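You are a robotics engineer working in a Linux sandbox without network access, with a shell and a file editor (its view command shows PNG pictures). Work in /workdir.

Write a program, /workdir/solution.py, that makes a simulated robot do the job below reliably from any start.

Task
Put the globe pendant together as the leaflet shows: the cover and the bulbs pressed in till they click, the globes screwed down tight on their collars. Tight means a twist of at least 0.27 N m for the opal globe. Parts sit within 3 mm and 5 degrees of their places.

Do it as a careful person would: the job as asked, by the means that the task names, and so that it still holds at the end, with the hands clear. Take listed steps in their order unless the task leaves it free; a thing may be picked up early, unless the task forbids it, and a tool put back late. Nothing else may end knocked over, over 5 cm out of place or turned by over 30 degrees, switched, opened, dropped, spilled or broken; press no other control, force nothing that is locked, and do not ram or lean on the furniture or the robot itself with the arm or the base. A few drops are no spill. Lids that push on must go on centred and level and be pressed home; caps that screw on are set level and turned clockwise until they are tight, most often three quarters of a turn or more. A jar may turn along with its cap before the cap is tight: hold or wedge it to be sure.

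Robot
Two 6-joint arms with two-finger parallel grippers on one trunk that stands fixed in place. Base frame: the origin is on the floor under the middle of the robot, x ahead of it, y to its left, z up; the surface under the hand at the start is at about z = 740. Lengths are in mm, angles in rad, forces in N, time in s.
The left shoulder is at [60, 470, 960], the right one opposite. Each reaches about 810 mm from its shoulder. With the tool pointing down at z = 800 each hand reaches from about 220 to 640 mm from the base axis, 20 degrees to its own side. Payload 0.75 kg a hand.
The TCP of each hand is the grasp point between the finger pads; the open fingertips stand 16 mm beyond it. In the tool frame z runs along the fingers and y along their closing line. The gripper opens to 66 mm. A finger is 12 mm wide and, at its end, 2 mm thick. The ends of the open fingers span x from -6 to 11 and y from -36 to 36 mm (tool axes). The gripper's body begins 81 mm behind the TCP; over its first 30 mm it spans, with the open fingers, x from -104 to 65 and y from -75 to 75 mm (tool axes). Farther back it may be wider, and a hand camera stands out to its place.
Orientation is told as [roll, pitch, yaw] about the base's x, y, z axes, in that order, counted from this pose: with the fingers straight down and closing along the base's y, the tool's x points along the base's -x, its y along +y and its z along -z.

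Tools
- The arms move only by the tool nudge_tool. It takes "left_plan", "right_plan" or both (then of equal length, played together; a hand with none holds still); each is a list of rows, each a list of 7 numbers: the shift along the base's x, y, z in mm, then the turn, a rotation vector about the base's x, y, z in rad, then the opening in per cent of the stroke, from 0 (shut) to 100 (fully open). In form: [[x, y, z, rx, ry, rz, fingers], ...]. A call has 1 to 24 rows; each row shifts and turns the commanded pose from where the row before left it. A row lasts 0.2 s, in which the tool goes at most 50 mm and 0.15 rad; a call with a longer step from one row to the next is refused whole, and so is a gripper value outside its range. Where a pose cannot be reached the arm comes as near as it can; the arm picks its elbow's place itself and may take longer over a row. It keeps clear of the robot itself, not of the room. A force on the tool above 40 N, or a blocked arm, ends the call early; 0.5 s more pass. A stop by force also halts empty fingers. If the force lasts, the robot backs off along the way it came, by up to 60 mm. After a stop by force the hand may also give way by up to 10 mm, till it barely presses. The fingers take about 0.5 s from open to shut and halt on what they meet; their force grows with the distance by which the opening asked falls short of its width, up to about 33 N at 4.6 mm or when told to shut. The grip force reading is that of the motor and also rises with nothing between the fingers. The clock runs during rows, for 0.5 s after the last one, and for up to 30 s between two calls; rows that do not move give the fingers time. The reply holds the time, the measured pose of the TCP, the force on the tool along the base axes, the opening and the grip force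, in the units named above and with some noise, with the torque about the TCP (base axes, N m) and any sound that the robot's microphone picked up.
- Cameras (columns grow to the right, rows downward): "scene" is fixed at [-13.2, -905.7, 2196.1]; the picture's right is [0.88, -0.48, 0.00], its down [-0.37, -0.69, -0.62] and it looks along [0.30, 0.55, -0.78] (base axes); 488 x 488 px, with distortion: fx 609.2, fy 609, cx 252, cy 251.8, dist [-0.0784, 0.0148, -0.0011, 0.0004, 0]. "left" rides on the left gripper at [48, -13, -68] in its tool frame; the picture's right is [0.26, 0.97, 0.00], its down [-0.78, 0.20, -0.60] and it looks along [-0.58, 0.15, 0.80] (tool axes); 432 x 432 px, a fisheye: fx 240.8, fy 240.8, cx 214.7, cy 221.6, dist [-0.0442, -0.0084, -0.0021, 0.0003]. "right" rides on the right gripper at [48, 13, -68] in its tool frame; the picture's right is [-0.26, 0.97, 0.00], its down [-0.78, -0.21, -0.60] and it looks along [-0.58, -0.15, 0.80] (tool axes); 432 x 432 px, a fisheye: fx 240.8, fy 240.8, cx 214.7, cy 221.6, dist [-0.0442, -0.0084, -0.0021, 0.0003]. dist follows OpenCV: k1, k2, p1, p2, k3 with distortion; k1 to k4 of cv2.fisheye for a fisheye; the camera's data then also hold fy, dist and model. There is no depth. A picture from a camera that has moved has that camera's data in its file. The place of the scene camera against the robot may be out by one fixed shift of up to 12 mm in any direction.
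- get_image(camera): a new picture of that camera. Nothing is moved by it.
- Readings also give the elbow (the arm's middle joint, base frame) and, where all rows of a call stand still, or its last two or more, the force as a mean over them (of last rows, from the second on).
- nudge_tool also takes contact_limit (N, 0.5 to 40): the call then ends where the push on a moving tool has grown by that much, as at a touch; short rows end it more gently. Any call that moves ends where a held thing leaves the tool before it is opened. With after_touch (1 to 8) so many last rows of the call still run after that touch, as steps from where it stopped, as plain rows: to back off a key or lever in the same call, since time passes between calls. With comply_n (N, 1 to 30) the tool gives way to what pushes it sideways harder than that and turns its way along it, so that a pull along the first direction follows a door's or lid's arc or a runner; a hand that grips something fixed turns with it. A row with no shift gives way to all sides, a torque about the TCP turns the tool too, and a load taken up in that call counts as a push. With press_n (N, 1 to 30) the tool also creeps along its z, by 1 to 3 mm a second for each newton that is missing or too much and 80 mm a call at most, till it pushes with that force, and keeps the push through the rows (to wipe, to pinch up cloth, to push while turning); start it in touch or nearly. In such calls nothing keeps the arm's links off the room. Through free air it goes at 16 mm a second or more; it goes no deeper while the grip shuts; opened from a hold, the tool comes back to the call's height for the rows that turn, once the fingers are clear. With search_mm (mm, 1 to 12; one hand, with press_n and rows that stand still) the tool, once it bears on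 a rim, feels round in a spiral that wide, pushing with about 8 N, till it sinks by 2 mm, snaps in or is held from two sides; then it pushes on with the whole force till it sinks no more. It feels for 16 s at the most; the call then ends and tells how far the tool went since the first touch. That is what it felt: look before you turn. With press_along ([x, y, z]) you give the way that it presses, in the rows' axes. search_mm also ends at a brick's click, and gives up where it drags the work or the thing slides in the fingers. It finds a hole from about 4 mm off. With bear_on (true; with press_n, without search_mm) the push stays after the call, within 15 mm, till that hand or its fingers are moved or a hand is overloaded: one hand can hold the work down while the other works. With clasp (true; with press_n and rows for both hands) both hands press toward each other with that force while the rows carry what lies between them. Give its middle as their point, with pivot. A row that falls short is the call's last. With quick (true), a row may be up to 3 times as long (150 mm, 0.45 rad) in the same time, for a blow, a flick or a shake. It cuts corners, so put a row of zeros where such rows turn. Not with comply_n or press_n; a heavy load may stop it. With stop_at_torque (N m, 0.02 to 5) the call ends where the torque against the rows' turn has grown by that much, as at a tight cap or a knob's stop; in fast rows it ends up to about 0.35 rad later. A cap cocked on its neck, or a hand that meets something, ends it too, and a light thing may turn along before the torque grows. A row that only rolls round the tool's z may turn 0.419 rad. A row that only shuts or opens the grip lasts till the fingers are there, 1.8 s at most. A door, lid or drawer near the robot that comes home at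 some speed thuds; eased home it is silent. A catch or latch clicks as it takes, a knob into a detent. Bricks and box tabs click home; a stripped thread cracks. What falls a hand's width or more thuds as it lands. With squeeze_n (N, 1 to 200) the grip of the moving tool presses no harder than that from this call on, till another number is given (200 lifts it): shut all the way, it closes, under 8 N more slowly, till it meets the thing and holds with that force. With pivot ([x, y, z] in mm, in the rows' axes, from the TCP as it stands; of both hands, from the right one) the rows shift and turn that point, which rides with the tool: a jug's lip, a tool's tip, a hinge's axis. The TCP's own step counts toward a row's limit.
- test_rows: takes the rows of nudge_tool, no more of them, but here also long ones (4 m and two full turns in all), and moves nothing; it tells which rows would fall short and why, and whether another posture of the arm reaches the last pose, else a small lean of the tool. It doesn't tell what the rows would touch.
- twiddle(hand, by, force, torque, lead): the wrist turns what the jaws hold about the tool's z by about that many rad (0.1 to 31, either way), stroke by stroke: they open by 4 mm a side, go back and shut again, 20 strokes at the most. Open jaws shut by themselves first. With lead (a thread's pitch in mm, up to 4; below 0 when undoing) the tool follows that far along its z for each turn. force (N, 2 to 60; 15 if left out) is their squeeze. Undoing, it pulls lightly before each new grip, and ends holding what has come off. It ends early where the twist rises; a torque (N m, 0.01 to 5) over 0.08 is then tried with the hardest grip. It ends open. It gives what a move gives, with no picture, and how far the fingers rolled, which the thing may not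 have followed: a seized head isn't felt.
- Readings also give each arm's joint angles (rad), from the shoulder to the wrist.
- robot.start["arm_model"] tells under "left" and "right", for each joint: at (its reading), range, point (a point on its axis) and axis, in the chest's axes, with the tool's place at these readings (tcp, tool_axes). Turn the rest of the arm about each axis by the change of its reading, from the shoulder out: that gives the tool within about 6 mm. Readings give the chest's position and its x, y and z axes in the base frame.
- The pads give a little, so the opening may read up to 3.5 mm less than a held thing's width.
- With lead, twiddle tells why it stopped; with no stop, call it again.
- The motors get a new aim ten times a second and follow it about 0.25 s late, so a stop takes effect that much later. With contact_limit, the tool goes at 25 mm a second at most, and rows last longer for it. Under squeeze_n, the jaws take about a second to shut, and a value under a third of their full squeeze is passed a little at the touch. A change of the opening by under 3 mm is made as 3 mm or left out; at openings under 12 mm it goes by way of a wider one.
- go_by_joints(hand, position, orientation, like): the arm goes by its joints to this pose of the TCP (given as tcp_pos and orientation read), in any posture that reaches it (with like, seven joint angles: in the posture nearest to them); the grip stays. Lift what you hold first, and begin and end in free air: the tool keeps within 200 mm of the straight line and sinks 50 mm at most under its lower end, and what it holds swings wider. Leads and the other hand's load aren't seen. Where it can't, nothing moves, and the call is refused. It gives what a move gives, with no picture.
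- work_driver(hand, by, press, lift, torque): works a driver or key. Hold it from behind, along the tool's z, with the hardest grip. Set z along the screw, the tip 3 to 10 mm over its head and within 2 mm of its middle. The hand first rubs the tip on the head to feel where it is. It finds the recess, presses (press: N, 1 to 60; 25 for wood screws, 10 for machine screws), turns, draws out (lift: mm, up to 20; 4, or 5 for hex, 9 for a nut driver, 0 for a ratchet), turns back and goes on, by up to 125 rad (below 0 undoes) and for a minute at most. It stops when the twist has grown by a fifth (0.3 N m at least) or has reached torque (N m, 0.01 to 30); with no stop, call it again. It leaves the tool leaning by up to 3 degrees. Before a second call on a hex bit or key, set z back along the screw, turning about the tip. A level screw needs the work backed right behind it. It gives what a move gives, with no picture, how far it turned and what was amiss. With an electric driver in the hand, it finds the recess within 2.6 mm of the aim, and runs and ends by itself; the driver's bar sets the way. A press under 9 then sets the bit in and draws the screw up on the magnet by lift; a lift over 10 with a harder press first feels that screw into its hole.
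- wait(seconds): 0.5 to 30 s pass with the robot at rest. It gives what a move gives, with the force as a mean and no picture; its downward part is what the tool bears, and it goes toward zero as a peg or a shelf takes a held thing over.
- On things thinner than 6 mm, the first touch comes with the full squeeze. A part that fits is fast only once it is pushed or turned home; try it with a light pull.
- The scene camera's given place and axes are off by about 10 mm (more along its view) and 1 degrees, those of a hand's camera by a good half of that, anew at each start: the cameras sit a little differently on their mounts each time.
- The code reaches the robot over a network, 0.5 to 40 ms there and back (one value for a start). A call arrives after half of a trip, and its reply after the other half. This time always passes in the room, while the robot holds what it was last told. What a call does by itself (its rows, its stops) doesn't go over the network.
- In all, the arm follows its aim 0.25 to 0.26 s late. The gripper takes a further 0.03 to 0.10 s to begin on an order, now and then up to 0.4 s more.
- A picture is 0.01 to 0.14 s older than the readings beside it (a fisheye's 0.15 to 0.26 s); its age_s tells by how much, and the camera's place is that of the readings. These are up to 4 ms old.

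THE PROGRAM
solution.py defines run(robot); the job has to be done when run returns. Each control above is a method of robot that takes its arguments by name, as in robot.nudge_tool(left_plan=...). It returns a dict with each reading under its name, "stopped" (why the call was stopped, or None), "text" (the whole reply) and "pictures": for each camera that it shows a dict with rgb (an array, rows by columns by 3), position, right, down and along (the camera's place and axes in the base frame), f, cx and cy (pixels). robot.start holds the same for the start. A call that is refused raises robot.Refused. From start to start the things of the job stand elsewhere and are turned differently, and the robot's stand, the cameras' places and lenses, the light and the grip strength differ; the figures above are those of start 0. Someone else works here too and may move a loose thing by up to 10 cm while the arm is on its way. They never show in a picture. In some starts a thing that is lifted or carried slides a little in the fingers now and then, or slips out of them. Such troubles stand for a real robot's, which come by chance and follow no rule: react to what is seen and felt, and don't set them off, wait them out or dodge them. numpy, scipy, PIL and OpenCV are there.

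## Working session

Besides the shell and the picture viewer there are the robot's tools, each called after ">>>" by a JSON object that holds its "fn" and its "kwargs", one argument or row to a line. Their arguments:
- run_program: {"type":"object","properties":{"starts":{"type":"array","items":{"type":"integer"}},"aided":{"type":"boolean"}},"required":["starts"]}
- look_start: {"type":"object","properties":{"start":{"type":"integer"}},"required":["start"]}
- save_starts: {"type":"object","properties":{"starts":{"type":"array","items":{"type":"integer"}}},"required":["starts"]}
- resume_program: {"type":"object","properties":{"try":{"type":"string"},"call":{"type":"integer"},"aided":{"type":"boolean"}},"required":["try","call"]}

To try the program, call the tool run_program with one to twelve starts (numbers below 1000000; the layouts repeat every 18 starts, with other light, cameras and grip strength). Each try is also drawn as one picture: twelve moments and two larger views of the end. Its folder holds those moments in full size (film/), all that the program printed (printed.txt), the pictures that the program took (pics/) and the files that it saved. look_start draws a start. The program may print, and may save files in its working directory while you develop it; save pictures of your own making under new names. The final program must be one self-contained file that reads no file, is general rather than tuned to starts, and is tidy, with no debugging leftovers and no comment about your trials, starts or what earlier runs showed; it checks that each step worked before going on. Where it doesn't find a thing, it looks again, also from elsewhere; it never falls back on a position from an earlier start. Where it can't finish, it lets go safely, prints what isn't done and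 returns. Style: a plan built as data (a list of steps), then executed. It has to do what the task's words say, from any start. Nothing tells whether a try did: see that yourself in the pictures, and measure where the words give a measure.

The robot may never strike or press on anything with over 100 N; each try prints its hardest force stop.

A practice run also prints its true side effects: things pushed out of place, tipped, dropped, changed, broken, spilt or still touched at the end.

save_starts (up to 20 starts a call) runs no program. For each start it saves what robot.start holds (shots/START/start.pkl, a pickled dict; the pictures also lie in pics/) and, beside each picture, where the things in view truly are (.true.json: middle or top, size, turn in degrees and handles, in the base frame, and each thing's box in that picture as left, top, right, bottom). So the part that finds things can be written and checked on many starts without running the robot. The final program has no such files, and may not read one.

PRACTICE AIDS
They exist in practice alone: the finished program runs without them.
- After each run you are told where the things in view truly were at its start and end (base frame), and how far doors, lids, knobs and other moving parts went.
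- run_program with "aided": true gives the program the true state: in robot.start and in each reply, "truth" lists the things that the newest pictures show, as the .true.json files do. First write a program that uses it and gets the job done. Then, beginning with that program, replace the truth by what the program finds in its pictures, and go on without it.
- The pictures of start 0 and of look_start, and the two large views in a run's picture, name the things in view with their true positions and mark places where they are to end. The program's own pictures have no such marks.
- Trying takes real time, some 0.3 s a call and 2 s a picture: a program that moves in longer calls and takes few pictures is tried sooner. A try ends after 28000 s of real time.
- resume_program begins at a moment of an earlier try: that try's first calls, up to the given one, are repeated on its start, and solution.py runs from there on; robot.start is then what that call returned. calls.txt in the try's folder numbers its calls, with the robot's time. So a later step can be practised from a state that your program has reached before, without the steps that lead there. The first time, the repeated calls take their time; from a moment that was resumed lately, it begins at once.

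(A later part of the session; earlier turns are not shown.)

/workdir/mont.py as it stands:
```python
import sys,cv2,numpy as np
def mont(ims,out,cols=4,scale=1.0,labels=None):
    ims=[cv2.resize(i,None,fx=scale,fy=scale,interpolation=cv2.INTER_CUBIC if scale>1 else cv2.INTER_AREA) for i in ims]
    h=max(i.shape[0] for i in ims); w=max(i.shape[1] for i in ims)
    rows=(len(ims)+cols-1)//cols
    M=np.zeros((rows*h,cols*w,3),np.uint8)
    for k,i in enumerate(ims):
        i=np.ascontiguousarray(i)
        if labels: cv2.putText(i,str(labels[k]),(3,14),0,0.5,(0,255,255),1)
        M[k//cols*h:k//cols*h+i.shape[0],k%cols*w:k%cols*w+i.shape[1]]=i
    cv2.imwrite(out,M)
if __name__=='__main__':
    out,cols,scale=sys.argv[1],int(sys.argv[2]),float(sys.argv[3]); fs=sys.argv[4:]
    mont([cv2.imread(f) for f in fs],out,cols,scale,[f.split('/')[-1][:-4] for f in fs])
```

View /workdir/v/a.png

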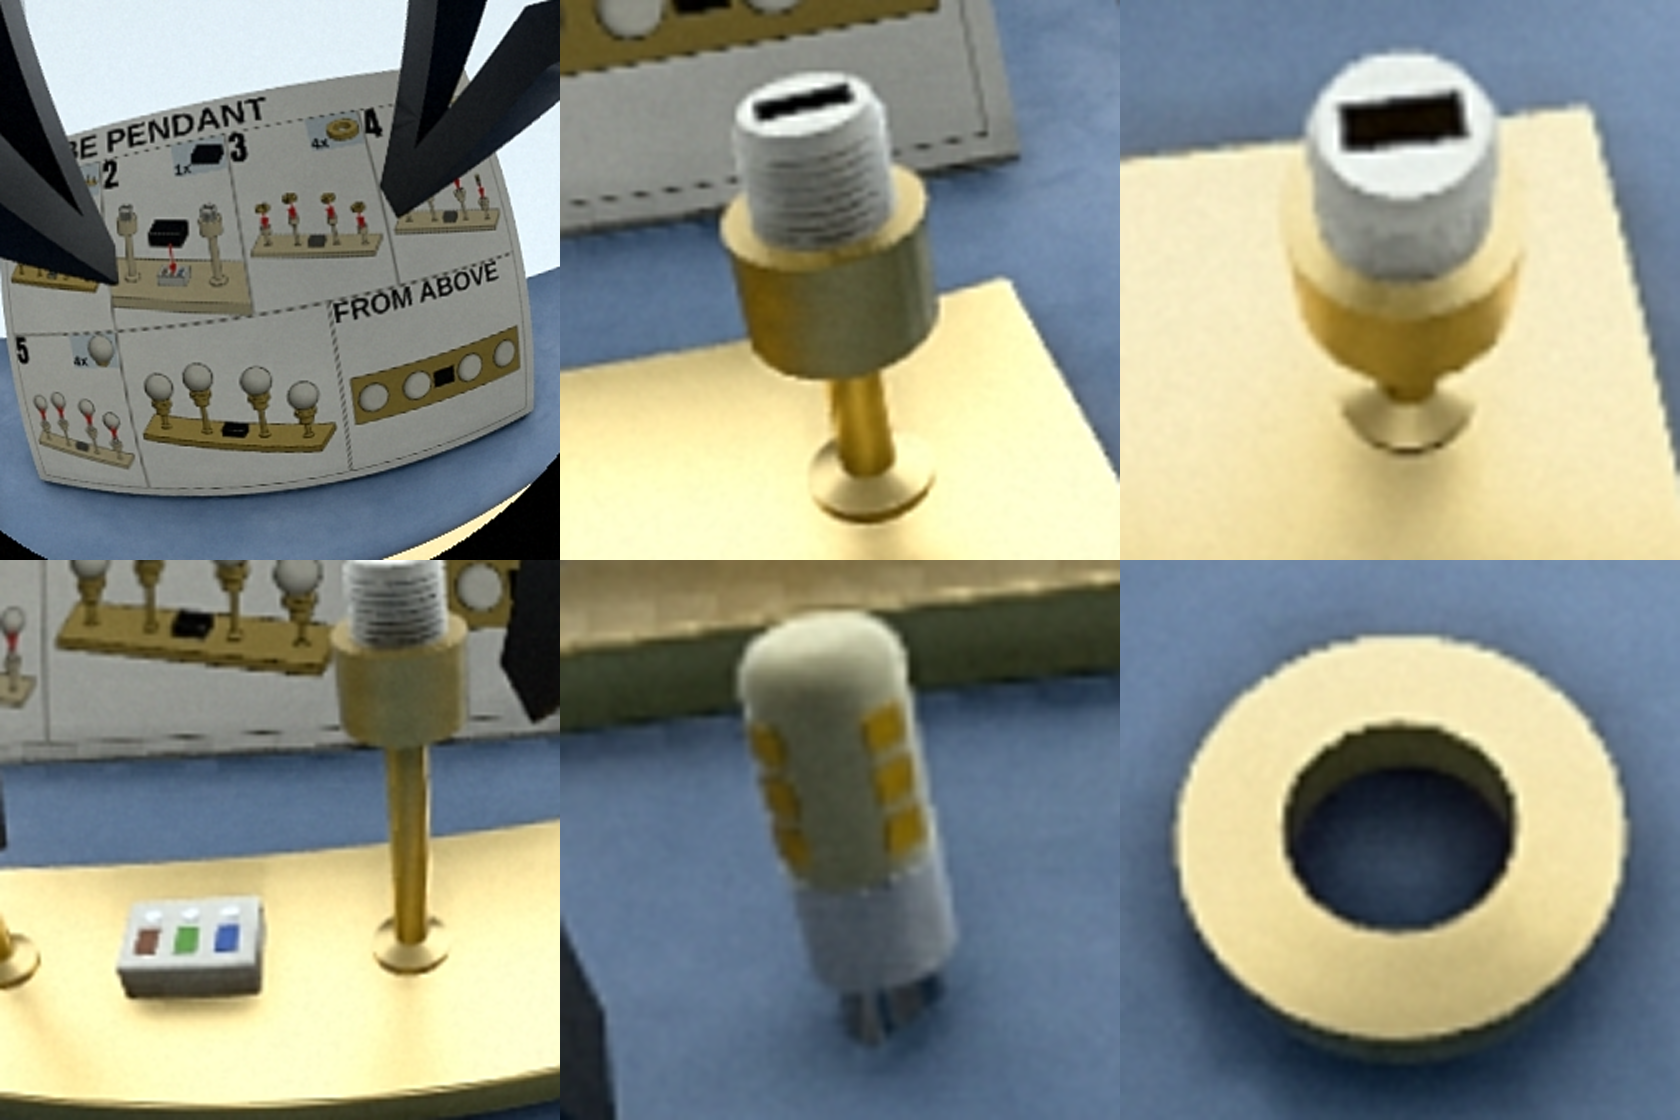

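View /workdir/runs/003_start4/film.png

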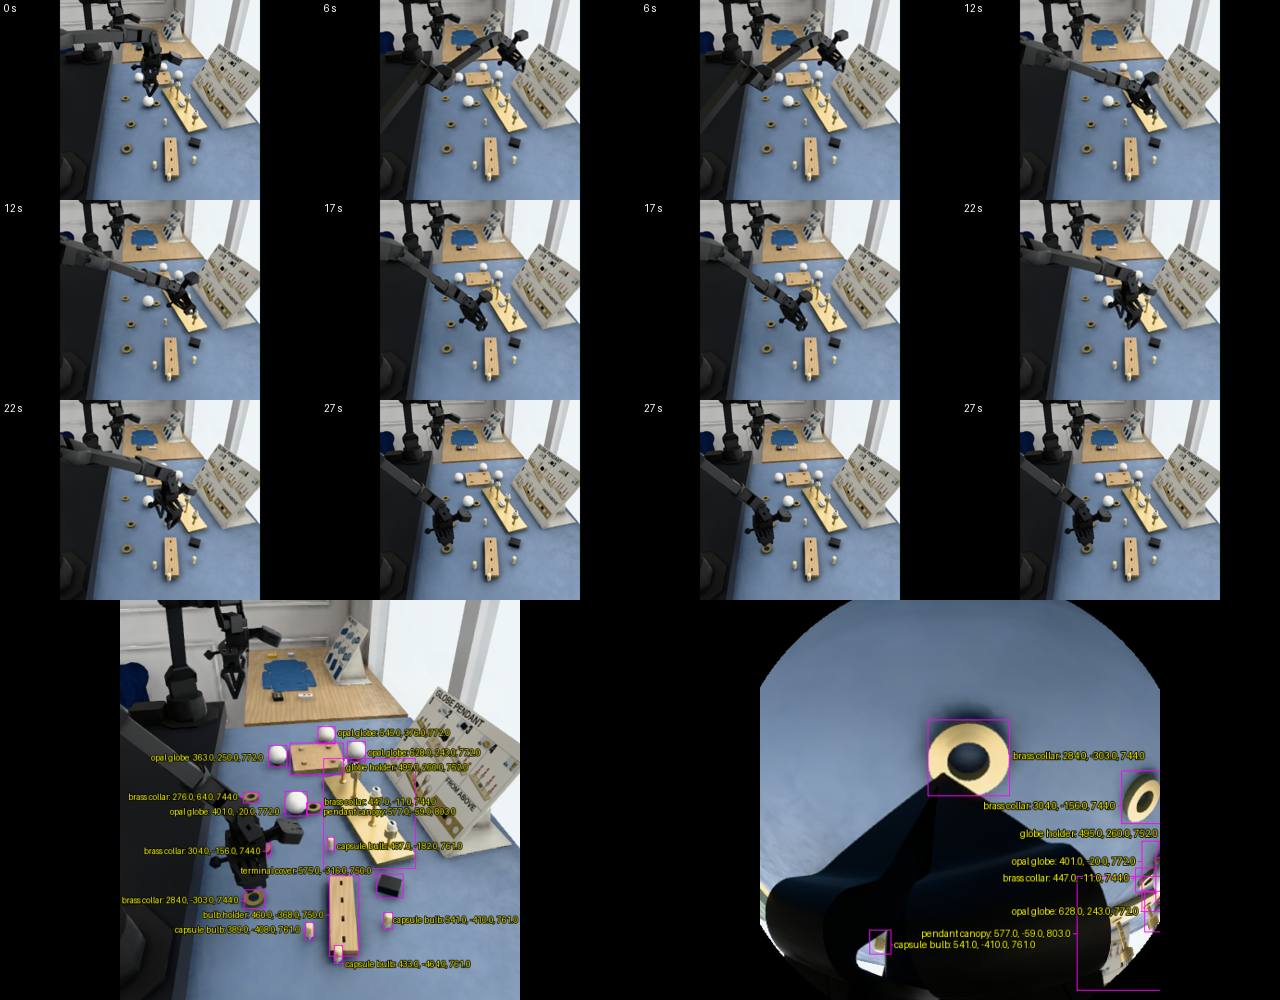

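```bash
mkdir -p /workdir/src && cd /workdir
cat > src/a_geo.py <<'EOF'
import numpy as np
import cv2
from scipy.spatial.transform import Rotation

HANDS = ("left", "right")
SIDE = {"left": 1.0, "right": -1.0}
UP = np.array([0.0, 0.0, 1.0])
DEG = np.pi / 180


def unit(v):
    v = np.asarray(v, float)
    return v / np.maximum(np.linalg.norm(v, axis=-1, keepdims=True), 1e-12)


def norm(v):
    return np.linalg.norm(v, axis=-1)


def wrap(angle, period=2 * np.pi):
    return (angle + period / 2) % period - period / 2


def turn(vector):
    return cv2.Rodrigues(np.array(vector, float))[0]


def turn_of(matrix):
    return Rotation.from_matrix(matrix[:3, :3]).as_rotvec()


def rot_x(a):
    c, s = np.cos(a), np.sin(a)
    return np.array([[1, 0, 0], [0, c, -s], [0, s, c]])


def rot_y(a):
    c, s = np.cos(a), np.sin(a)
    return np.array([[c, 0, s], [0, 1, 0], [-s, 0, c]])


def rot_z(a):
    c, s = np.cos(a), np.sin(a)
    return np.array([[c, -s, 0], [s, c, 0], [0, 0, 1]])


def frame(position=(0, 0, 0), axes=np.eye(3)):
    pose = np.eye(4)
    pose[:3, :3], pose[:3, 3] = axes, position
    return pose


def inverse(pose):
    return frame(-pose[:3, :3].T @ pose[:3, 3], pose[:3, :3].T)


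def apply(pose, points):
    return np.asarray(points, float) @ pose[:3, :3].T + pose[:3, 3]


def shifted(pose, by):
    return frame(pose[:3, 3] + by, pose[:3, :3])


def tool_axes(heading, lean=0.0, roll=0.0):
    """Fingers down, leaning out toward the heading, then rolled about their own line."""
    return rot_z(heading) @ rot_y(-lean) @ rot_z(roll) @ np.diag([-1.0, 1.0, -1.0])


class Chain:
    """The six joints of one arm: waist, shoulder, elbow, forearm roll, wrist bend, wrist roll."""
    UPPER, KINK, FORE, HAND = 305.85, 0.19595, 300.0, 199.74
    TOOL = np.array([[0.0, 0, 1], [0, 1, 0], [-1, 0, 0]])
    LOW = np.array([-2.4, -1.7, 0.3, -1.9, 0.2, -2.95])
    HIGH = np.array([2.4, 1.19, 3.0, 1.9, 2.12, 2.95])

    def __init__(self, shoulder):
        self.shoulder = np.array(shoulder, float)

    def links(self, q):
        """Elbow, wrist, the joints' axes and the tool's pose."""
        waist = rot_z(q[0])
        elbow = self.shoulder + self.UPPER * (waist @ rot_y(q[1] + self.KINK))[:, 2]
        fore = waist @ rot_y(q[1] + q[2] - np.pi / 2) @ rot_x(q[3])
        wrist = elbow + self.FORE * fore[:, 0]
        hand = fore @ rot_y(q[4]) @ rot_x(q[5])
        axes = np.array([UP, waist[:, 1], waist[:, 1], fore[:, 0], fore[:, 1], hand[:, 0]])
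        return elbow, wrist, axes, frame(wrist + self.HAND * hand[:, 0], hand @ self.TOOL)

    def pose(self, q):
        return self.links(q)[3]

    def joints(self, pose):
        """The elbow-up joint angles for a pose of the tool, or None beyond the arm's length."""
        d = pose[:3, 3] - self.HAND * pose[:3, 2] - self.shoulder
        span = norm(d)
        if not 100 < span < self.UPPER + self.FORE:
            return None
        a, b = self.UPPER, self.FORE
        slope = np.arctan2(np.hypot(d[0], d[1]), d[2])
        upper = slope - np.arccos((a * a + span * span - b * b) / (2 * a * span))
        fore = slope + np.arccos((b * b + span * span - a * a) / (2 * b * span))
        waist = np.arctan2(d[1], d[0])
        m = (rot_z(waist) @ rot_y(fore - np.pi / 2)).T @ pose[:3, :3] @ self.TOOL.T
        return np.array([waist, upper - self.KINK, fore - upper + self.KINK, np.arctan2(m[1, 0], -m[2, 0]),
                         np.arccos(np.clip(m[0, 0], -1, 1)), np.arctan2(m[0, 1], m[0, 2])])

    def reach(self, pose):
        """The joint angles for a pose if they keep within the working range, else None."""
        q = self.joints(pose)
        return q if q is not None and np.all(q > self.LOW) and np.all(q < self.HIGH) else None
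EOF
cat > t1.py <<'EOF'
import pickle,sys
sys.path.insert(0,'src')
from a_geo import *
np.set_printoptions(precision=4,suppress=True,linewidth=160)
L=pickle.load(open('runs/003_start4/log.pkl','rb'))
for e in L:
    if e[0]!='move': continue
    r=e[4]
    for h in ['right']+(['left'] if e is L[0] else []):
        c=Chain([60,470*SIDE[h],960])
        T=frame(r[h+'_tcp_pos'],Rotation.from_euler('xyz',r[h+'_orientation']).as_matrix()@tool_axes(0))
        q=np.array(r[h+'_joint angles'])[[0,1,3,4,5,6]]
        if h=='left': q=q*[-1,1,1,-1,1,-1]
        print(h,c.joints(T)-q,(c.pose(q)-T)[:3,3])
c=Chain([60,-470,960])
for z in (750,775,850,900,950,1000):
  out=[]
  for lean in (0,10,20,30,45,60,75):
    ok=[r for r in range(150,820,2) if c.reach(frame([60+r,-470,z],tool_axes(0,lean*DEG))) is not None]
    out.append((lean,ok[0],ok[-1]) if ok else None)
  print(z,out)
EOF
python3 t1.py
```

```text
right [-0.0007  0.0019 -0.0003 -0.003   0.0005  0.0031] [-0.4418  0.3909  0.7415]
left [ 0.     -0.0005  0.0012 -0.0007 -0.0012 -0.0004] [0.1167 0.0691 0.138 ]
right [-0.0008 -0.0003  0.0017  0.0007  0.0001  0.0025] [0.0273 0.551  0.5838]
right [-0.0001 -0.0049  0.0099 -0.0021 -0.0061  0.0036] [-0.2733  0.2117 -0.1591]
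right [ 0.0015 -0.0006  0.0003 -0.0018 -0.001   0.0024] [ 0.1273 -0.5781 -0.3319]
right [ 0.0009  0.0004  0.0005  0.0003 -0.0011  0.0008] [ 0.1647 -0.5573  0.3783]
right [ 0.      0.0001 -0.0009  0.001  -0.0003 -0.0005] [-0.2115 -0.2337 -0.2767]
right [ 0.0016 -0.0004 -0.0007 -0.0027 -0.0013  0.0045] [ 0.0069 -0.8132 -0.679 ]
right [-0.0004 -0.0009  0.     -0.0007 -0.0006  0.0004] [-0.3762  0.1268 -0.4326]
right [-0.0007  0.0001  0.0002  0.0018 -0.0007 -0.0023] [-0.1383  0.1726  0.0645]
right [ 0.     -0.0002  0.0004  0.0016 -0.0015 -0.0006] [-0.0204 -0.2095 -0.0945]
right [ 0.0007  0.0002  0.0001 -0.0008 -0.0005  0.0008] [ 0.0312 -0.2393  0.1274]
right [ 0.0006  0.0001  0.0011 -0.0002 -0.0013  0.0009] [ 0.1916 -0.1496  0.3319]
right [-0.0003 -0.0003 -0.0001 -0.001   0.0012  0.0005] [ 0.0166  0.2449 -0.0903]
right [-0.0003 -0.0003 -0.0021 -0.001   0.0012  0.0005] [-0.7218 -0.2778 -0.413 ]
right [-0.0004 -0.0006 -0.0016 -0.001   0.001   0.0004] [-0.6218 -0.1778 -0.413 ]
750 [(0, 174, 592), (10, 296, 626), (20, 424, 658), (30, 540, 684), (45, 682, 714), None, None]
775 [(0, 150, 596), (10, 240, 632), (20, 390, 664), (30, 520, 692), (45, 672, 724), None, None]
850 [(0, 150, 598), (10, 150, 632), (20, 150, 668), (30, 182, 700), (45, 626, 740), (60, 752, 766), None]
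900 [(0, 150, 588), (10, 150, 624), (20, 150, 658), (30, 150, 694), (45, 204, 740), (60, 732, 772), None]
950 [(0, 150, 574), (10, 150, 610), (20, 150, 646), (30, 150, 682), (45, 150, 730), (60, 702, 770), None]
1000 [(0, 150, 554), (10, 150, 590), (20, 150, 628), (30, 150, 666), (45, 150, 718), (60, 174, 760), (75, 778, 790)]
```

```bash
cd /workdir && cat > src/z_dev.py <<'EOF'


# ---- development recorder (not in the final program)
import pickle as _pickle, time as _time, traceback as _tb
_inner_run = run
EVENTS = []


class _Rec:
    def __init__(self, robot):
        self._r = robot; self.start = robot.start; self.Refused = robot.Refused
        self.log = [("start", {}, robot.start, 0)]

    def __getattr__(self, name):
        f = getattr(self._r, name)
        def call(**kw):
            t = _time.time()
            try:
                r = f(**kw)
            except self.Refused as e:
                self.log.append((name, kw, {"refused": str(e)}, _time.time() - t)); raise
            self.log.append((name, kw, r, _time.time() - t))
            return r
        return call


def run(robot):
    global REC
    REC = _Rec(robot)
    t, c = _time.time(), _time.process_time()
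    try:
        _inner_run(REC)
    except Exception:
        print(_tb.format_exc())
    finally:
        with open("log.pkl", "wb") as f:
            _pickle.dump(REC.log, f)
        with open("events.pkl", "wb") as f:
            _pickle.dump(EVENTS, f)
        n = sum(e[0] == "get_image" for e in REC.log)
        print("real %.0f s, cpu %.0f s, %d calls, %d pics (%.0f s)" % (_time.time() - t, _time.process_time() - c, len(REC.log) - 1, n, sum(e[3] for e in REC.log if e[0] == "get_image")))
EOF
cat > build.py <<'EOF'
import sys
out=''
for f in sys.argv[1:]:
    t=open(f if '/' in f else f'src/{f}.py').read()
    t='\n'.join(l for l in t.split('\n') if not l.endswith('# dev'))
    out+=('\n\n' if out else '')+t.strip('\n')+'\n'
open('solution.py','w').write(out)
compile(out,'solution.py','exec')
EOF
mkdir -p exp && cat > exp/e1.py <<'EOF'
def read(r,h):
    return frame(r[h+'_tcp_pos'],Rotation.from_euler('xyz',r[h+'_orientation']).as_matrix()@tool_axes(0))
def run(robot):
    ch={h:Chain([60,470*SIDE[h],960]) for h in HANDS}
    cmd={h:read(robot.start,h) for h in HANDS}
    rng=np.random.default_rng(int(abs(cmd['left'][0,3])*10))
    def move(T,g=100,still=1):
        hs=list(T)
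        q0={h:ch[h].joints(cmd[h]) for h in hs}; q1={h:ch[h].joints(T[h]) for h in hs}
        for n in range(1,80):
            P={h:[ch[h].pose(q0[h]+(q1[h]-q0[h])*k/n) for k in range(n+1)] for h in hs}
            rows={h:[[*(b[:3,3]-a[:3,3]),*turn_of(b[:3,:3]@a[:3,:3].T),g] for a,b in zip(P[h],P[h][1:])] for h in hs}
            if all(norm(np.array(x[:3]))<45 and norm(np.array(x[3:6]))<0.145 for h in hs for x in rows[h]): break
        for h in hs: rows[h]+=[[0]*6+[g]]*still; cmd[h]=T[h]
        for k in range(0,n+still,24):
            r=robot.nudge_tool(**{h+'_plan':np.array(rows[h][k:k+24],float).tolist() for h in hs})
        EVENTS.append((len(robot.log)-1,{h:cmd[h].copy() for h in HANDS}))
        return r
    for i in range(16):
        T={}
        for h in HANDS:
            while True:
                p=np.array([rng.uniform(230,560),SIDE[h]*rng.uniform(190,480),rng.uniform(910,1000)])
                if i%2==(h=='left'): p[1]=SIDE[h]*rng.uniform(0,200)
                else: p[1]=SIDE[h]*rng.uniform(380,480)
                az=np.arctan2(p[1]-470*SIDE[h],p[0]-60)
                lh=rng.uniform(-np.pi,np.pi)
                T[h]=frame(p,tool_axes(az+lh,rng.uniform(0,25)*DEG,rng.uniform(-1.3,1.3)-lh))
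                q=ch[h].reach(T[h])
                if q is not None and q[4]>0.5 and q[2]>0.5: break
        move(T)
        for h in HANDS: robot.get_image(camera=h)
    T={h:frame([280,SIDE[h]*430,830],tool_axes(0,-20*DEG)) for h in HANDS}
    move({h:shifted(T[h],[0,0,100]) for h in HANDS})
    T={h:shifted(T[h],[0,0,30]) for h in HANDS}
    for g in (100,80,60,40,20,0):
        move(T,g,3)
        for h in HANDS: robot.get_image(camera=h)
    T={h:frame([420,SIDE[h]*170,930],tool_axes(-SIDE[h]*0.6)) for h in HANDS}
    move({h:shifted(cmd[h],[0,0,90]) for h in HANDS}); move(T)
    for ax in range(3):
        for s in [1.5]*6+[-1.5]*10:
            move({h:shifted(cmd[h],np.eye(3)[ax]*s) for h in HANDS},100,0)
    robot.wait(seconds=3);EVENTS.append((len(robot.log)-1,{h:cmd[h].copy() for h in HANDS}))
    robot.wait(seconds=10);EVENTS.append((len(robot.log)-1,{h:cmd[h].copy() for h in HANDS}))
EOF
python3 build.py a_geo exp/e1.py z_dev
```

```text
(no output)
```

>>> {"fn": "run_program", "kwargs": {
  "starts": [0,1,4,6,8,13],
  "aided": true
}}

```text
start 0: the program ran to its end; ended at 119 s after 119 calls; force stops 0; side effects: none; picture: runs/004_start0/film.png
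truly, at the start (base frame, mm): pendant canopy middle [545.0, 8.0, 803.0], turned -93.0 degrees; brass collar middle [305.0, 156.0, 744.0], turned 113.0 degrees; brass collar middle [373.0, 60.0, 744.0], turned -79.0 degrees; brass collar middle [397.0, -59.0, 744.0], turned 50.0 degrees; brass collar middle [642.0, 98.0, 744.0], turned 86.0 degrees; terminal cover middle [707.0, -176.0, 750.0], turned 0.0 degrees; capsule bulb middle [336.0, 36.0, 747.0], turned -40.0 degrees; opal globe middle [568.0, 627.0, 765.0], turned -7.0 degrees; capsule bulb middle [682.0, -120.0, 761.0], turned 102.0 degrees; opal globe middle [383.0, 133.0, 772.0], turned -173.0 degrees; capsule bulb middle [445.0, -321.0, 761.0], turned 23.0 degrees; opal globe middle [687.0, 412.0, 772.0], turned -137.0 degrees; capsule bulb middle [487.0, -282.0, 761.0], turned 174.0 degrees; opal globe middle [272.0, 396.0, 768.0], turned 23.0 degrees; bulb holder middle [540.0, -320.0, 750.0], turned -90.0 degrees; globe holder middle [537.0, 347.0, 752.0], turned -112.0 degrees
truly, at the end (base frame, mm): pendant canopy middle [545.0, 8.0, 803.0], turned -93.0 degrees; brass collar middle [305.0, 156.0, 744.0], turned 113.0 degrees; brass collar middle [373.0, 60.0, 744.0], turned -79.0 degrees; brass collar middle [397.0, -59.0, 744.0], turned 50.0 degrees; brass collar middle [642.0, 98.0, 744.0], turned 86.0 degrees; terminal cover middle [707.0, -176.0, 750.0], turned 0.0 degrees; capsule bulb middle [336.0, 36.0, 747.0], turned -40.0 degrees; opal globe middle [568.0, 627.0, 765.0], turned -7.0 degrees; capsule bulb middle [682.0, -120.0, 761.0], turned 102.0 degrees; opal globe middle [383.0, 133.0, 772.0], turned -173.0 degrees; capsule bulb middle [445.0, -321.0, 761.0], turned 23.0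 degrees; opal globe middle [687.0, 412.0, 772.0], turned -137.0 degrees; capsule bulb middle [487.0, -282.0, 761.0], turned 174.0 degrees; opal globe middle [272.0, 396.0, 768.0], turned 23.0 degrees; bulb holder middle [540.0, -320.0, 750.0], turned -90.0 degrees; globe holder middle [537.0, 347.0, 752.0], turned -112.0 degrees
real 188 s, cpu 1 s, 119 calls, 44 pics (79 s)

start 1: the program ran to its end; ended at 119 s after 119 calls; force stops 0; side effects: none; picture: runs/004_start1/film.png
truly, at the start (base frame, mm): pendant canopy middle [570.0, 0.0, 803.0], turned -90.0 degrees; brass collar middle [689.0, 128.0, 744.0], turned -162.0 degrees; brass collar middle [433.0, -174.0, 744.0], turned 29.0 degrees; brass collar middle [367.0, 269.0, 744.0], turned 164.0 degrees; brass collar middle [319.0, -210.0, 744.0], turned -85.0 degrees; terminal cover middle [448.0, 23.0, 750.0], turned -156.0 degrees; capsule bulb middle [625.0, -412.0, 761.0], turned -51.0 degrees; opal globe middle [687.0, 351.0, 772.0], turned -133.0 degrees; capsule bulb middle [356.0, -225.0, 761.0], turned -138.0 degrees; opal globe middle [555.0, 452.0, 772.0], turned 45.0 degrees; capsule bulb middle [675.0, -132.0, 761.0], turned 104.0 degrees; opal globe middle [344.0, 86.0, 768.0], turned 30.0 degrees; capsule bulb middle [387.0, -85.0, 761.0], turned 127.0 degrees; opal globe middle [671.0, 35.0, 772.0], turned 110.0 degrees; globe holder middle [558.0, 294.0, 752.0], turned -89.0 degrees; bulb holder middle [540.0, -320.0, 750.0], turned -90.0 degrees
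truly, at the end (base frame, mm): pendant canopy middle [570.0, 0.0, 803.0], turned -90.0 degrees; brass collar middle [689.0, 128.0, 744.0], turned -162.0 degrees; brass collar middle [433.0, -174.0, 744.0], turned 29.0 degrees; brass collar middle [367.0, 269.0, 744.0], turned 164.0 degrees; brass collar middle [319.0, -210.0, 744.0], turned -85.0 degrees; terminal cover middle [448.0, 23.0, 750.0], turned -156.0 degrees; capsule bulb middle [625.0, -412.0, 761.0], turned -51.0 degrees; opal globe middle [687.0, 351.0, 772.0], turned -133.0 degrees; capsule bulb middle [356.0, -225.0, 761.0], turned -138.0 degrees; opal globe middle [555.0, 452.0, 772.0], turned 45.0 degrees; capsule bulb middle [675.0, -132.0, 761.0], turned 104.0 degrees; opal globe middle [344.0, 86.0, 768.0], turned 30.0 degrees; capsule bulb middle [387.0, -85.0, 761.0], turned 127.0 degrees; opal globe middle [671.0, 35.0, 772.0], turned 110.0 degrees; bulb holder middle [540.0, -320.0, 750.0], turned -90.0 degrees; globe holder middle [558.0, 294.0, 752.0], turned -89.0 degrees
real 196 s, cpu 1 s, 119 calls, 44 pics (83 s)

start 4: the program ran to its end; ended at 118 s after 119 calls; force stops 0; side effects: none; picture: runs/004_start4/film.png
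truly, at the start (base frame, mm): pendant canopy middle [577.0, -59.0, 803.0], turned -80.0 degrees; brass collar middle [276.0, 64.0, 744.0], turned 144.0 degrees; brass collar middle [304.0, -156.0, 744.0], turned 99.0 degrees; brass collar middle [447.0, -11.0, 744.0], turned 157.0 degrees; brass collar middle [284.0, -303.0, 744.0], turned -86.0 degrees; terminal cover middle [575.0, -316.0, 750.0], turned 150.0 degrees; capsule bulb middle [541.0, -410.0, 761.0], turned -158.0 degrees; opal globe middle [401.0, -20.0, 772.0], turned -119.0 degrees; capsule bulb middle [389.0, -408.0, 761.0], turned 89.0 degrees; opal globe middle [545.0, 376.0, 772.0], turned -96.0 degrees; capsule bulb middle [467.0, -182.0, 761.0], turned -28.0 degrees; opal globe middle [628.0, 243.0, 772.0], turned 150.0 degrees; capsule bulb middle [433.0, -464.0, 761.0], turned -114.0 degrees; opal globe middle [363.0, 250.0, 772.0], turned 87.0 degrees; bulb holder middle [460.0, -368.0, 750.0], turned -99.0 degrees; globe holder middle [495.0, 260.0, 752.0], turned -90.0 degrees
truly, at the end (base frame, mm): pendant canopy middle [577.0, -59.0, 803.0], turned -80.0 degrees; brass collar middle [276.0, 64.0, 744.0], turned 144.0 degrees; brass collar middle [304.0, -156.0, 744.0], turned 99.0 degrees; brass collar middle [447.0, -11.0, 744.0], turned 157.0 degrees; brass collar middle [284.0, -303.0, 744.0], turned -86.0 degrees; terminal cover middle [575.0, -316.0, 750.0], turned 150.0 degrees; capsule bulb middle [541.0, -410.0, 761.0], turned -158.0 degrees; opal globe middle [401.0, -20.0, 772.0], turned -119.0 degrees; capsule bulb middle [389.0, -408.0, 761.0], turned 89.0 degrees; opal globe middle [545.0, 376.0, 772.0], turned -96.0 degrees; capsule bulb middle [467.0, -182.0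, 761.0], turned -28.0 degrees; opal globe middle [628.0, 243.0, 772.0], turned 150.0 degrees; capsule bulb middle [433.0, -464.0, 761.0], turned -114.0 degrees; opal globe middle [363.0, 250.0, 772.0], turned 87.0 degrees; globe holder middle [495.0, 260.0, 752.0], turned -90.0 degrees; bulb holder middle [460.0, -368.0, 750.0], turned -99.0 degrees
real 187 s, cpu 1 s, 119 calls, 44 pics (77 s)

start 6: the program ran to its end; ended at 115 s after 119 calls; force stops 0; side effects: none; picture: runs/004_start6/film.png
truly, at the start (base frame, mm): pendant canopy middle [600.0, -45.0, 803.0], turned -94.0 degrees; brass collar middle [326.0, 10.0, 744.0], turned 96.0 degrees; brass collar middle [459.0, 105.0, 744.0], turned -152.0 degrees; brass collar middle [346.0, -139.0, 744.0], turned 79.0 degrees; brass collar middle [226.0, -192.0, 744.0], turned -16.0 degrees; terminal cover middle [432.0, -366.0, 750.0], turned 76.0 degrees; capsule bulb middle [484.0, -487.0, 761.0], turned -154.0 degrees; opal globe middle [643.0, 215.0, 772.0], turned -54.0 degrees; capsule bulb middle [398.0, -250.0, 761.0], turned -169.0 degrees; opal globe middle [340.0, 247.0, 772.0], turned 89.0 degrees; capsule bulb middle [430.0, -158.0, 761.0], turned -2.0 degrees; opal globe middle [368.0, 172.0, 772.0], turned -5.0 degrees; capsule bulb middle [491.0, -439.0, 747.0], turned -110.0 degrees; opal globe middle [263.0, 285.0, 772.0], turned 102.0 degrees; bulb holder middle [561.0, -413.0, 750.0], turned -109.0 degrees; globe holder middle [495.0, 260.0, 752.0], turned -90.0 degrees
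truly, at the end (base frame, mm): pendant canopy middle [600.0, -45.0, 803.0], turned -94.0 degrees; brass collar middle [326.0, 10.0, 744.0], turned 96.0 degrees; brass collar middle [459.0, 105.0, 744.0], turned -152.0 degrees; brass collar middle [346.0, -139.0, 744.0], turned 79.0 degrees; brass collar middle [226.0, -192.0, 744.0], turned -16.0 degrees; terminal cover middle [432.0, -366.0, 750.0], turned 76.0 degrees; capsule bulb middle [484.0, -487.0, 761.0], turned -154.0 degrees; opal globe middle [643.0, 215.0, 772.0], turned -54.0 degrees; capsule bulb middle [398.0, -250.0, 761.0], turned -169.0 degrees; opal globe middle [340.0, 247.0, 772.0], turned 89.0 degrees; capsule bulb middle [430.0, -158.0, 761.0], turned -2.0 degrees; opal globe middle [368.0, 172.0, 772.0], turned -5.0 degrees; capsule bulb middle [491.0, -439.0, 747.0], turned -110.0 degrees; opal globe middle [263.0, 285.0, 772.0], turned 102.0 degrees; globe holder middle [495.0, 260.0, 752.0], turned -90.0 degrees; bulb holder middle [561.0, -413.0, 750.0], turned -109.0 degrees
real 226 s, cpu 1 s, 119 calls, 44 pics (81 s)

start 8: the program ran to its end; ended at 122 s after 119 calls; force stops 0; side effects: none; picture: runs/004_start8/film.png
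truly, at the start (base frame, mm): pendant canopy middle [523.0, 46.0, 803.0], turned -93.0 degrees; brass collar middle [393.0, -68.0, 744.0], turned 164.0 degrees; brass collar middle [323.0, 128.0, 744.0], turned -23.0 degrees; brass collar middle [418.0, -168.0, 744.0], turned 83.0 degrees; brass collar middle [618.0, -291.0, 744.0], turned -84.0 degrees; terminal cover middle [328.0, 41.0, 750.0], turned 54.0 degrees; capsule bulb middle [618.0, -207.0, 761.0], turned -106.0 degrees; opal globe middle [503.0, 505.0, 772.0], turned 2.0 degrees; capsule bulb middle [622.0, -297.0, 761.0], turned 33.0 degrees; opal globe middle [613.0, 418.0, 772.0], turned -166.0 degrees; capsule bulb middle [404.0, -174.0, 770.0], turned -165.0 degrees; opal globe middle [640.0, 128.0, 772.0], turned -114.0 degrees; capsule bulb middle [571.0, -264.0, 748.0], turned -79.0 degrees; opal globe middle [336.0, 338.0, 772.0], turned -99.0 degrees; bulb holder middle [504.0, -268.0, 750.0], turned -92.0 degrees; globe holder middle [485.0, 401.0, 752.0], turned -97.0 degrees
truly, at the end (base frame, mm): pendant canopy middle [523.0, 46.0, 803.0], turned -93.0 degrees; brass collar middle [393.0, -68.0, 744.0], turned 164.0 degrees; brass collar middle [323.0, 128.0, 744.0], turned -23.0 degrees; brass collar middle [418.0, -168.0, 744.0], turned 83.0 degrees; brass collar middle [618.0, -291.0, 744.0], turned -84.0 degrees; terminal cover middle [328.0, 41.0, 750.0], turned 54.0 degrees; capsule bulb middle [618.0, -207.0, 761.0], turned -106.0 degrees; opal globe middle [503.0, 505.0, 772.0], turned 2.0 degrees; capsule bulb middle [622.0, -297.0, 761.0], turned 33.0 degrees; capsule bulb middle [404.0, -174.0, 770.0], turned -165.0 degrees; opal globe middle [640.0, 128.0, 772.0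], turned -114.0 degrees; capsule bulb middle [571.0, -264.0, 748.0], turned -79.0 degrees; opal globe middle [336.0, 338.0, 772.0], turned -99.0 degrees; bulb holder middle [504.0, -268.0, 750.0], turned -92.0 degrees; globe holder middle [485.0, 401.0, 752.0], turned -97.0 degrees; leaflet middle [807.0, 58.0, 873.0], turned -93.0 degrees
real 196 s, cpu 1 s, 119 calls, 44 pics (81 s)

start 13: the program ran to its end; ended at 116 s after 119 calls; force stops 0; side effects: none; picture: runs/004_start13/film.png
truly, at the start (base frame, mm): pendant canopy middle [528.0, 39.0, 803.0], turned -90.0 degrees; brass collar middle [400.0, -66.0, 744.0], turned -157.0 degrees; brass collar middle [628.0, 57.0, 744.0], turned 13.0 degrees; brass collar middle [343.0, 280.0, 744.0], turned 170.0 degrees; brass collar middle [299.0, -179.0, 744.0], turned -54.0 degrees; terminal cover middle [254.0, -85.0, 750.0], turned -134.0 degrees; capsule bulb middle [620.0, -131.0, 761.0], turned -117.0 degrees; opal globe middle [620.0, 452.0, 772.0], turned -43.0 degrees; capsule bulb middle [544.0, -276.0, 761.0], turned 15.0 degrees; opal globe middle [365.0, 430.0, 772.0], turned 156.0 degrees; capsule bulb middle [380.0, -332.0, 761.0], turned -27.0 degrees; opal globe middle [354.0, 282.0, 781.0], turned -166.0 degrees; opal globe middle [618.0, 326.0, 772.0], turned -175.0 degrees; globe holder middle [495.0, 360.0, 752.0], turned -90.0 degrees; bulb holder middle [490.0, -270.0, 750.0], turned -90.0 degrees
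truly, at the end (base frame, mm): pendant canopy middle [528.0, 39.0, 803.0], turned -90.0 degrees; brass collar middle [400.0, -66.0, 744.0], turned -157.0 degrees; brass collar middle [628.0, 57.0, 744.0], turned 13.0 degrees; brass collar middle [343.0, 280.0, 744.0], turned 170.0 degrees; brass collar middle [299.0, -179.0, 744.0], turned -54.0 degrees; terminal cover middle [254.0, -85.0, 750.0], turned -134.0 degrees; capsule bulb middle [620.0, -131.0, 761.0], turned -117.0 degrees; opal globe middle [620.0, 452.0, 772.0], turned -43.0 degrees; capsule bulb middle [544.0, -276.0, 761.0], turned 15.0 degrees; opal globe middle [365.0, 430.0, 772.0], turned 156.0 degrees; capsule bulb middle [380.0, -332.0, 761.0], turned -27.0 degrees; opal globe middle [354.0, 282.0, 781.0], turned -166.0 degrees; capsule bulb middle [480.0, -398.0, 761.0], turned 113.0 degrees; opal globe middle [618.0, 326.0, 772.0], turned -175.0 degrees; bulb holder middle [490.0, -270.0, 750.0], turned -90.0 degrees; globe holder middle [495.0, 360.0, 752.0], turned -90.0 degrees
real 187 s, cpu 1 s, 119 calls, 44 pics (83 s)
```

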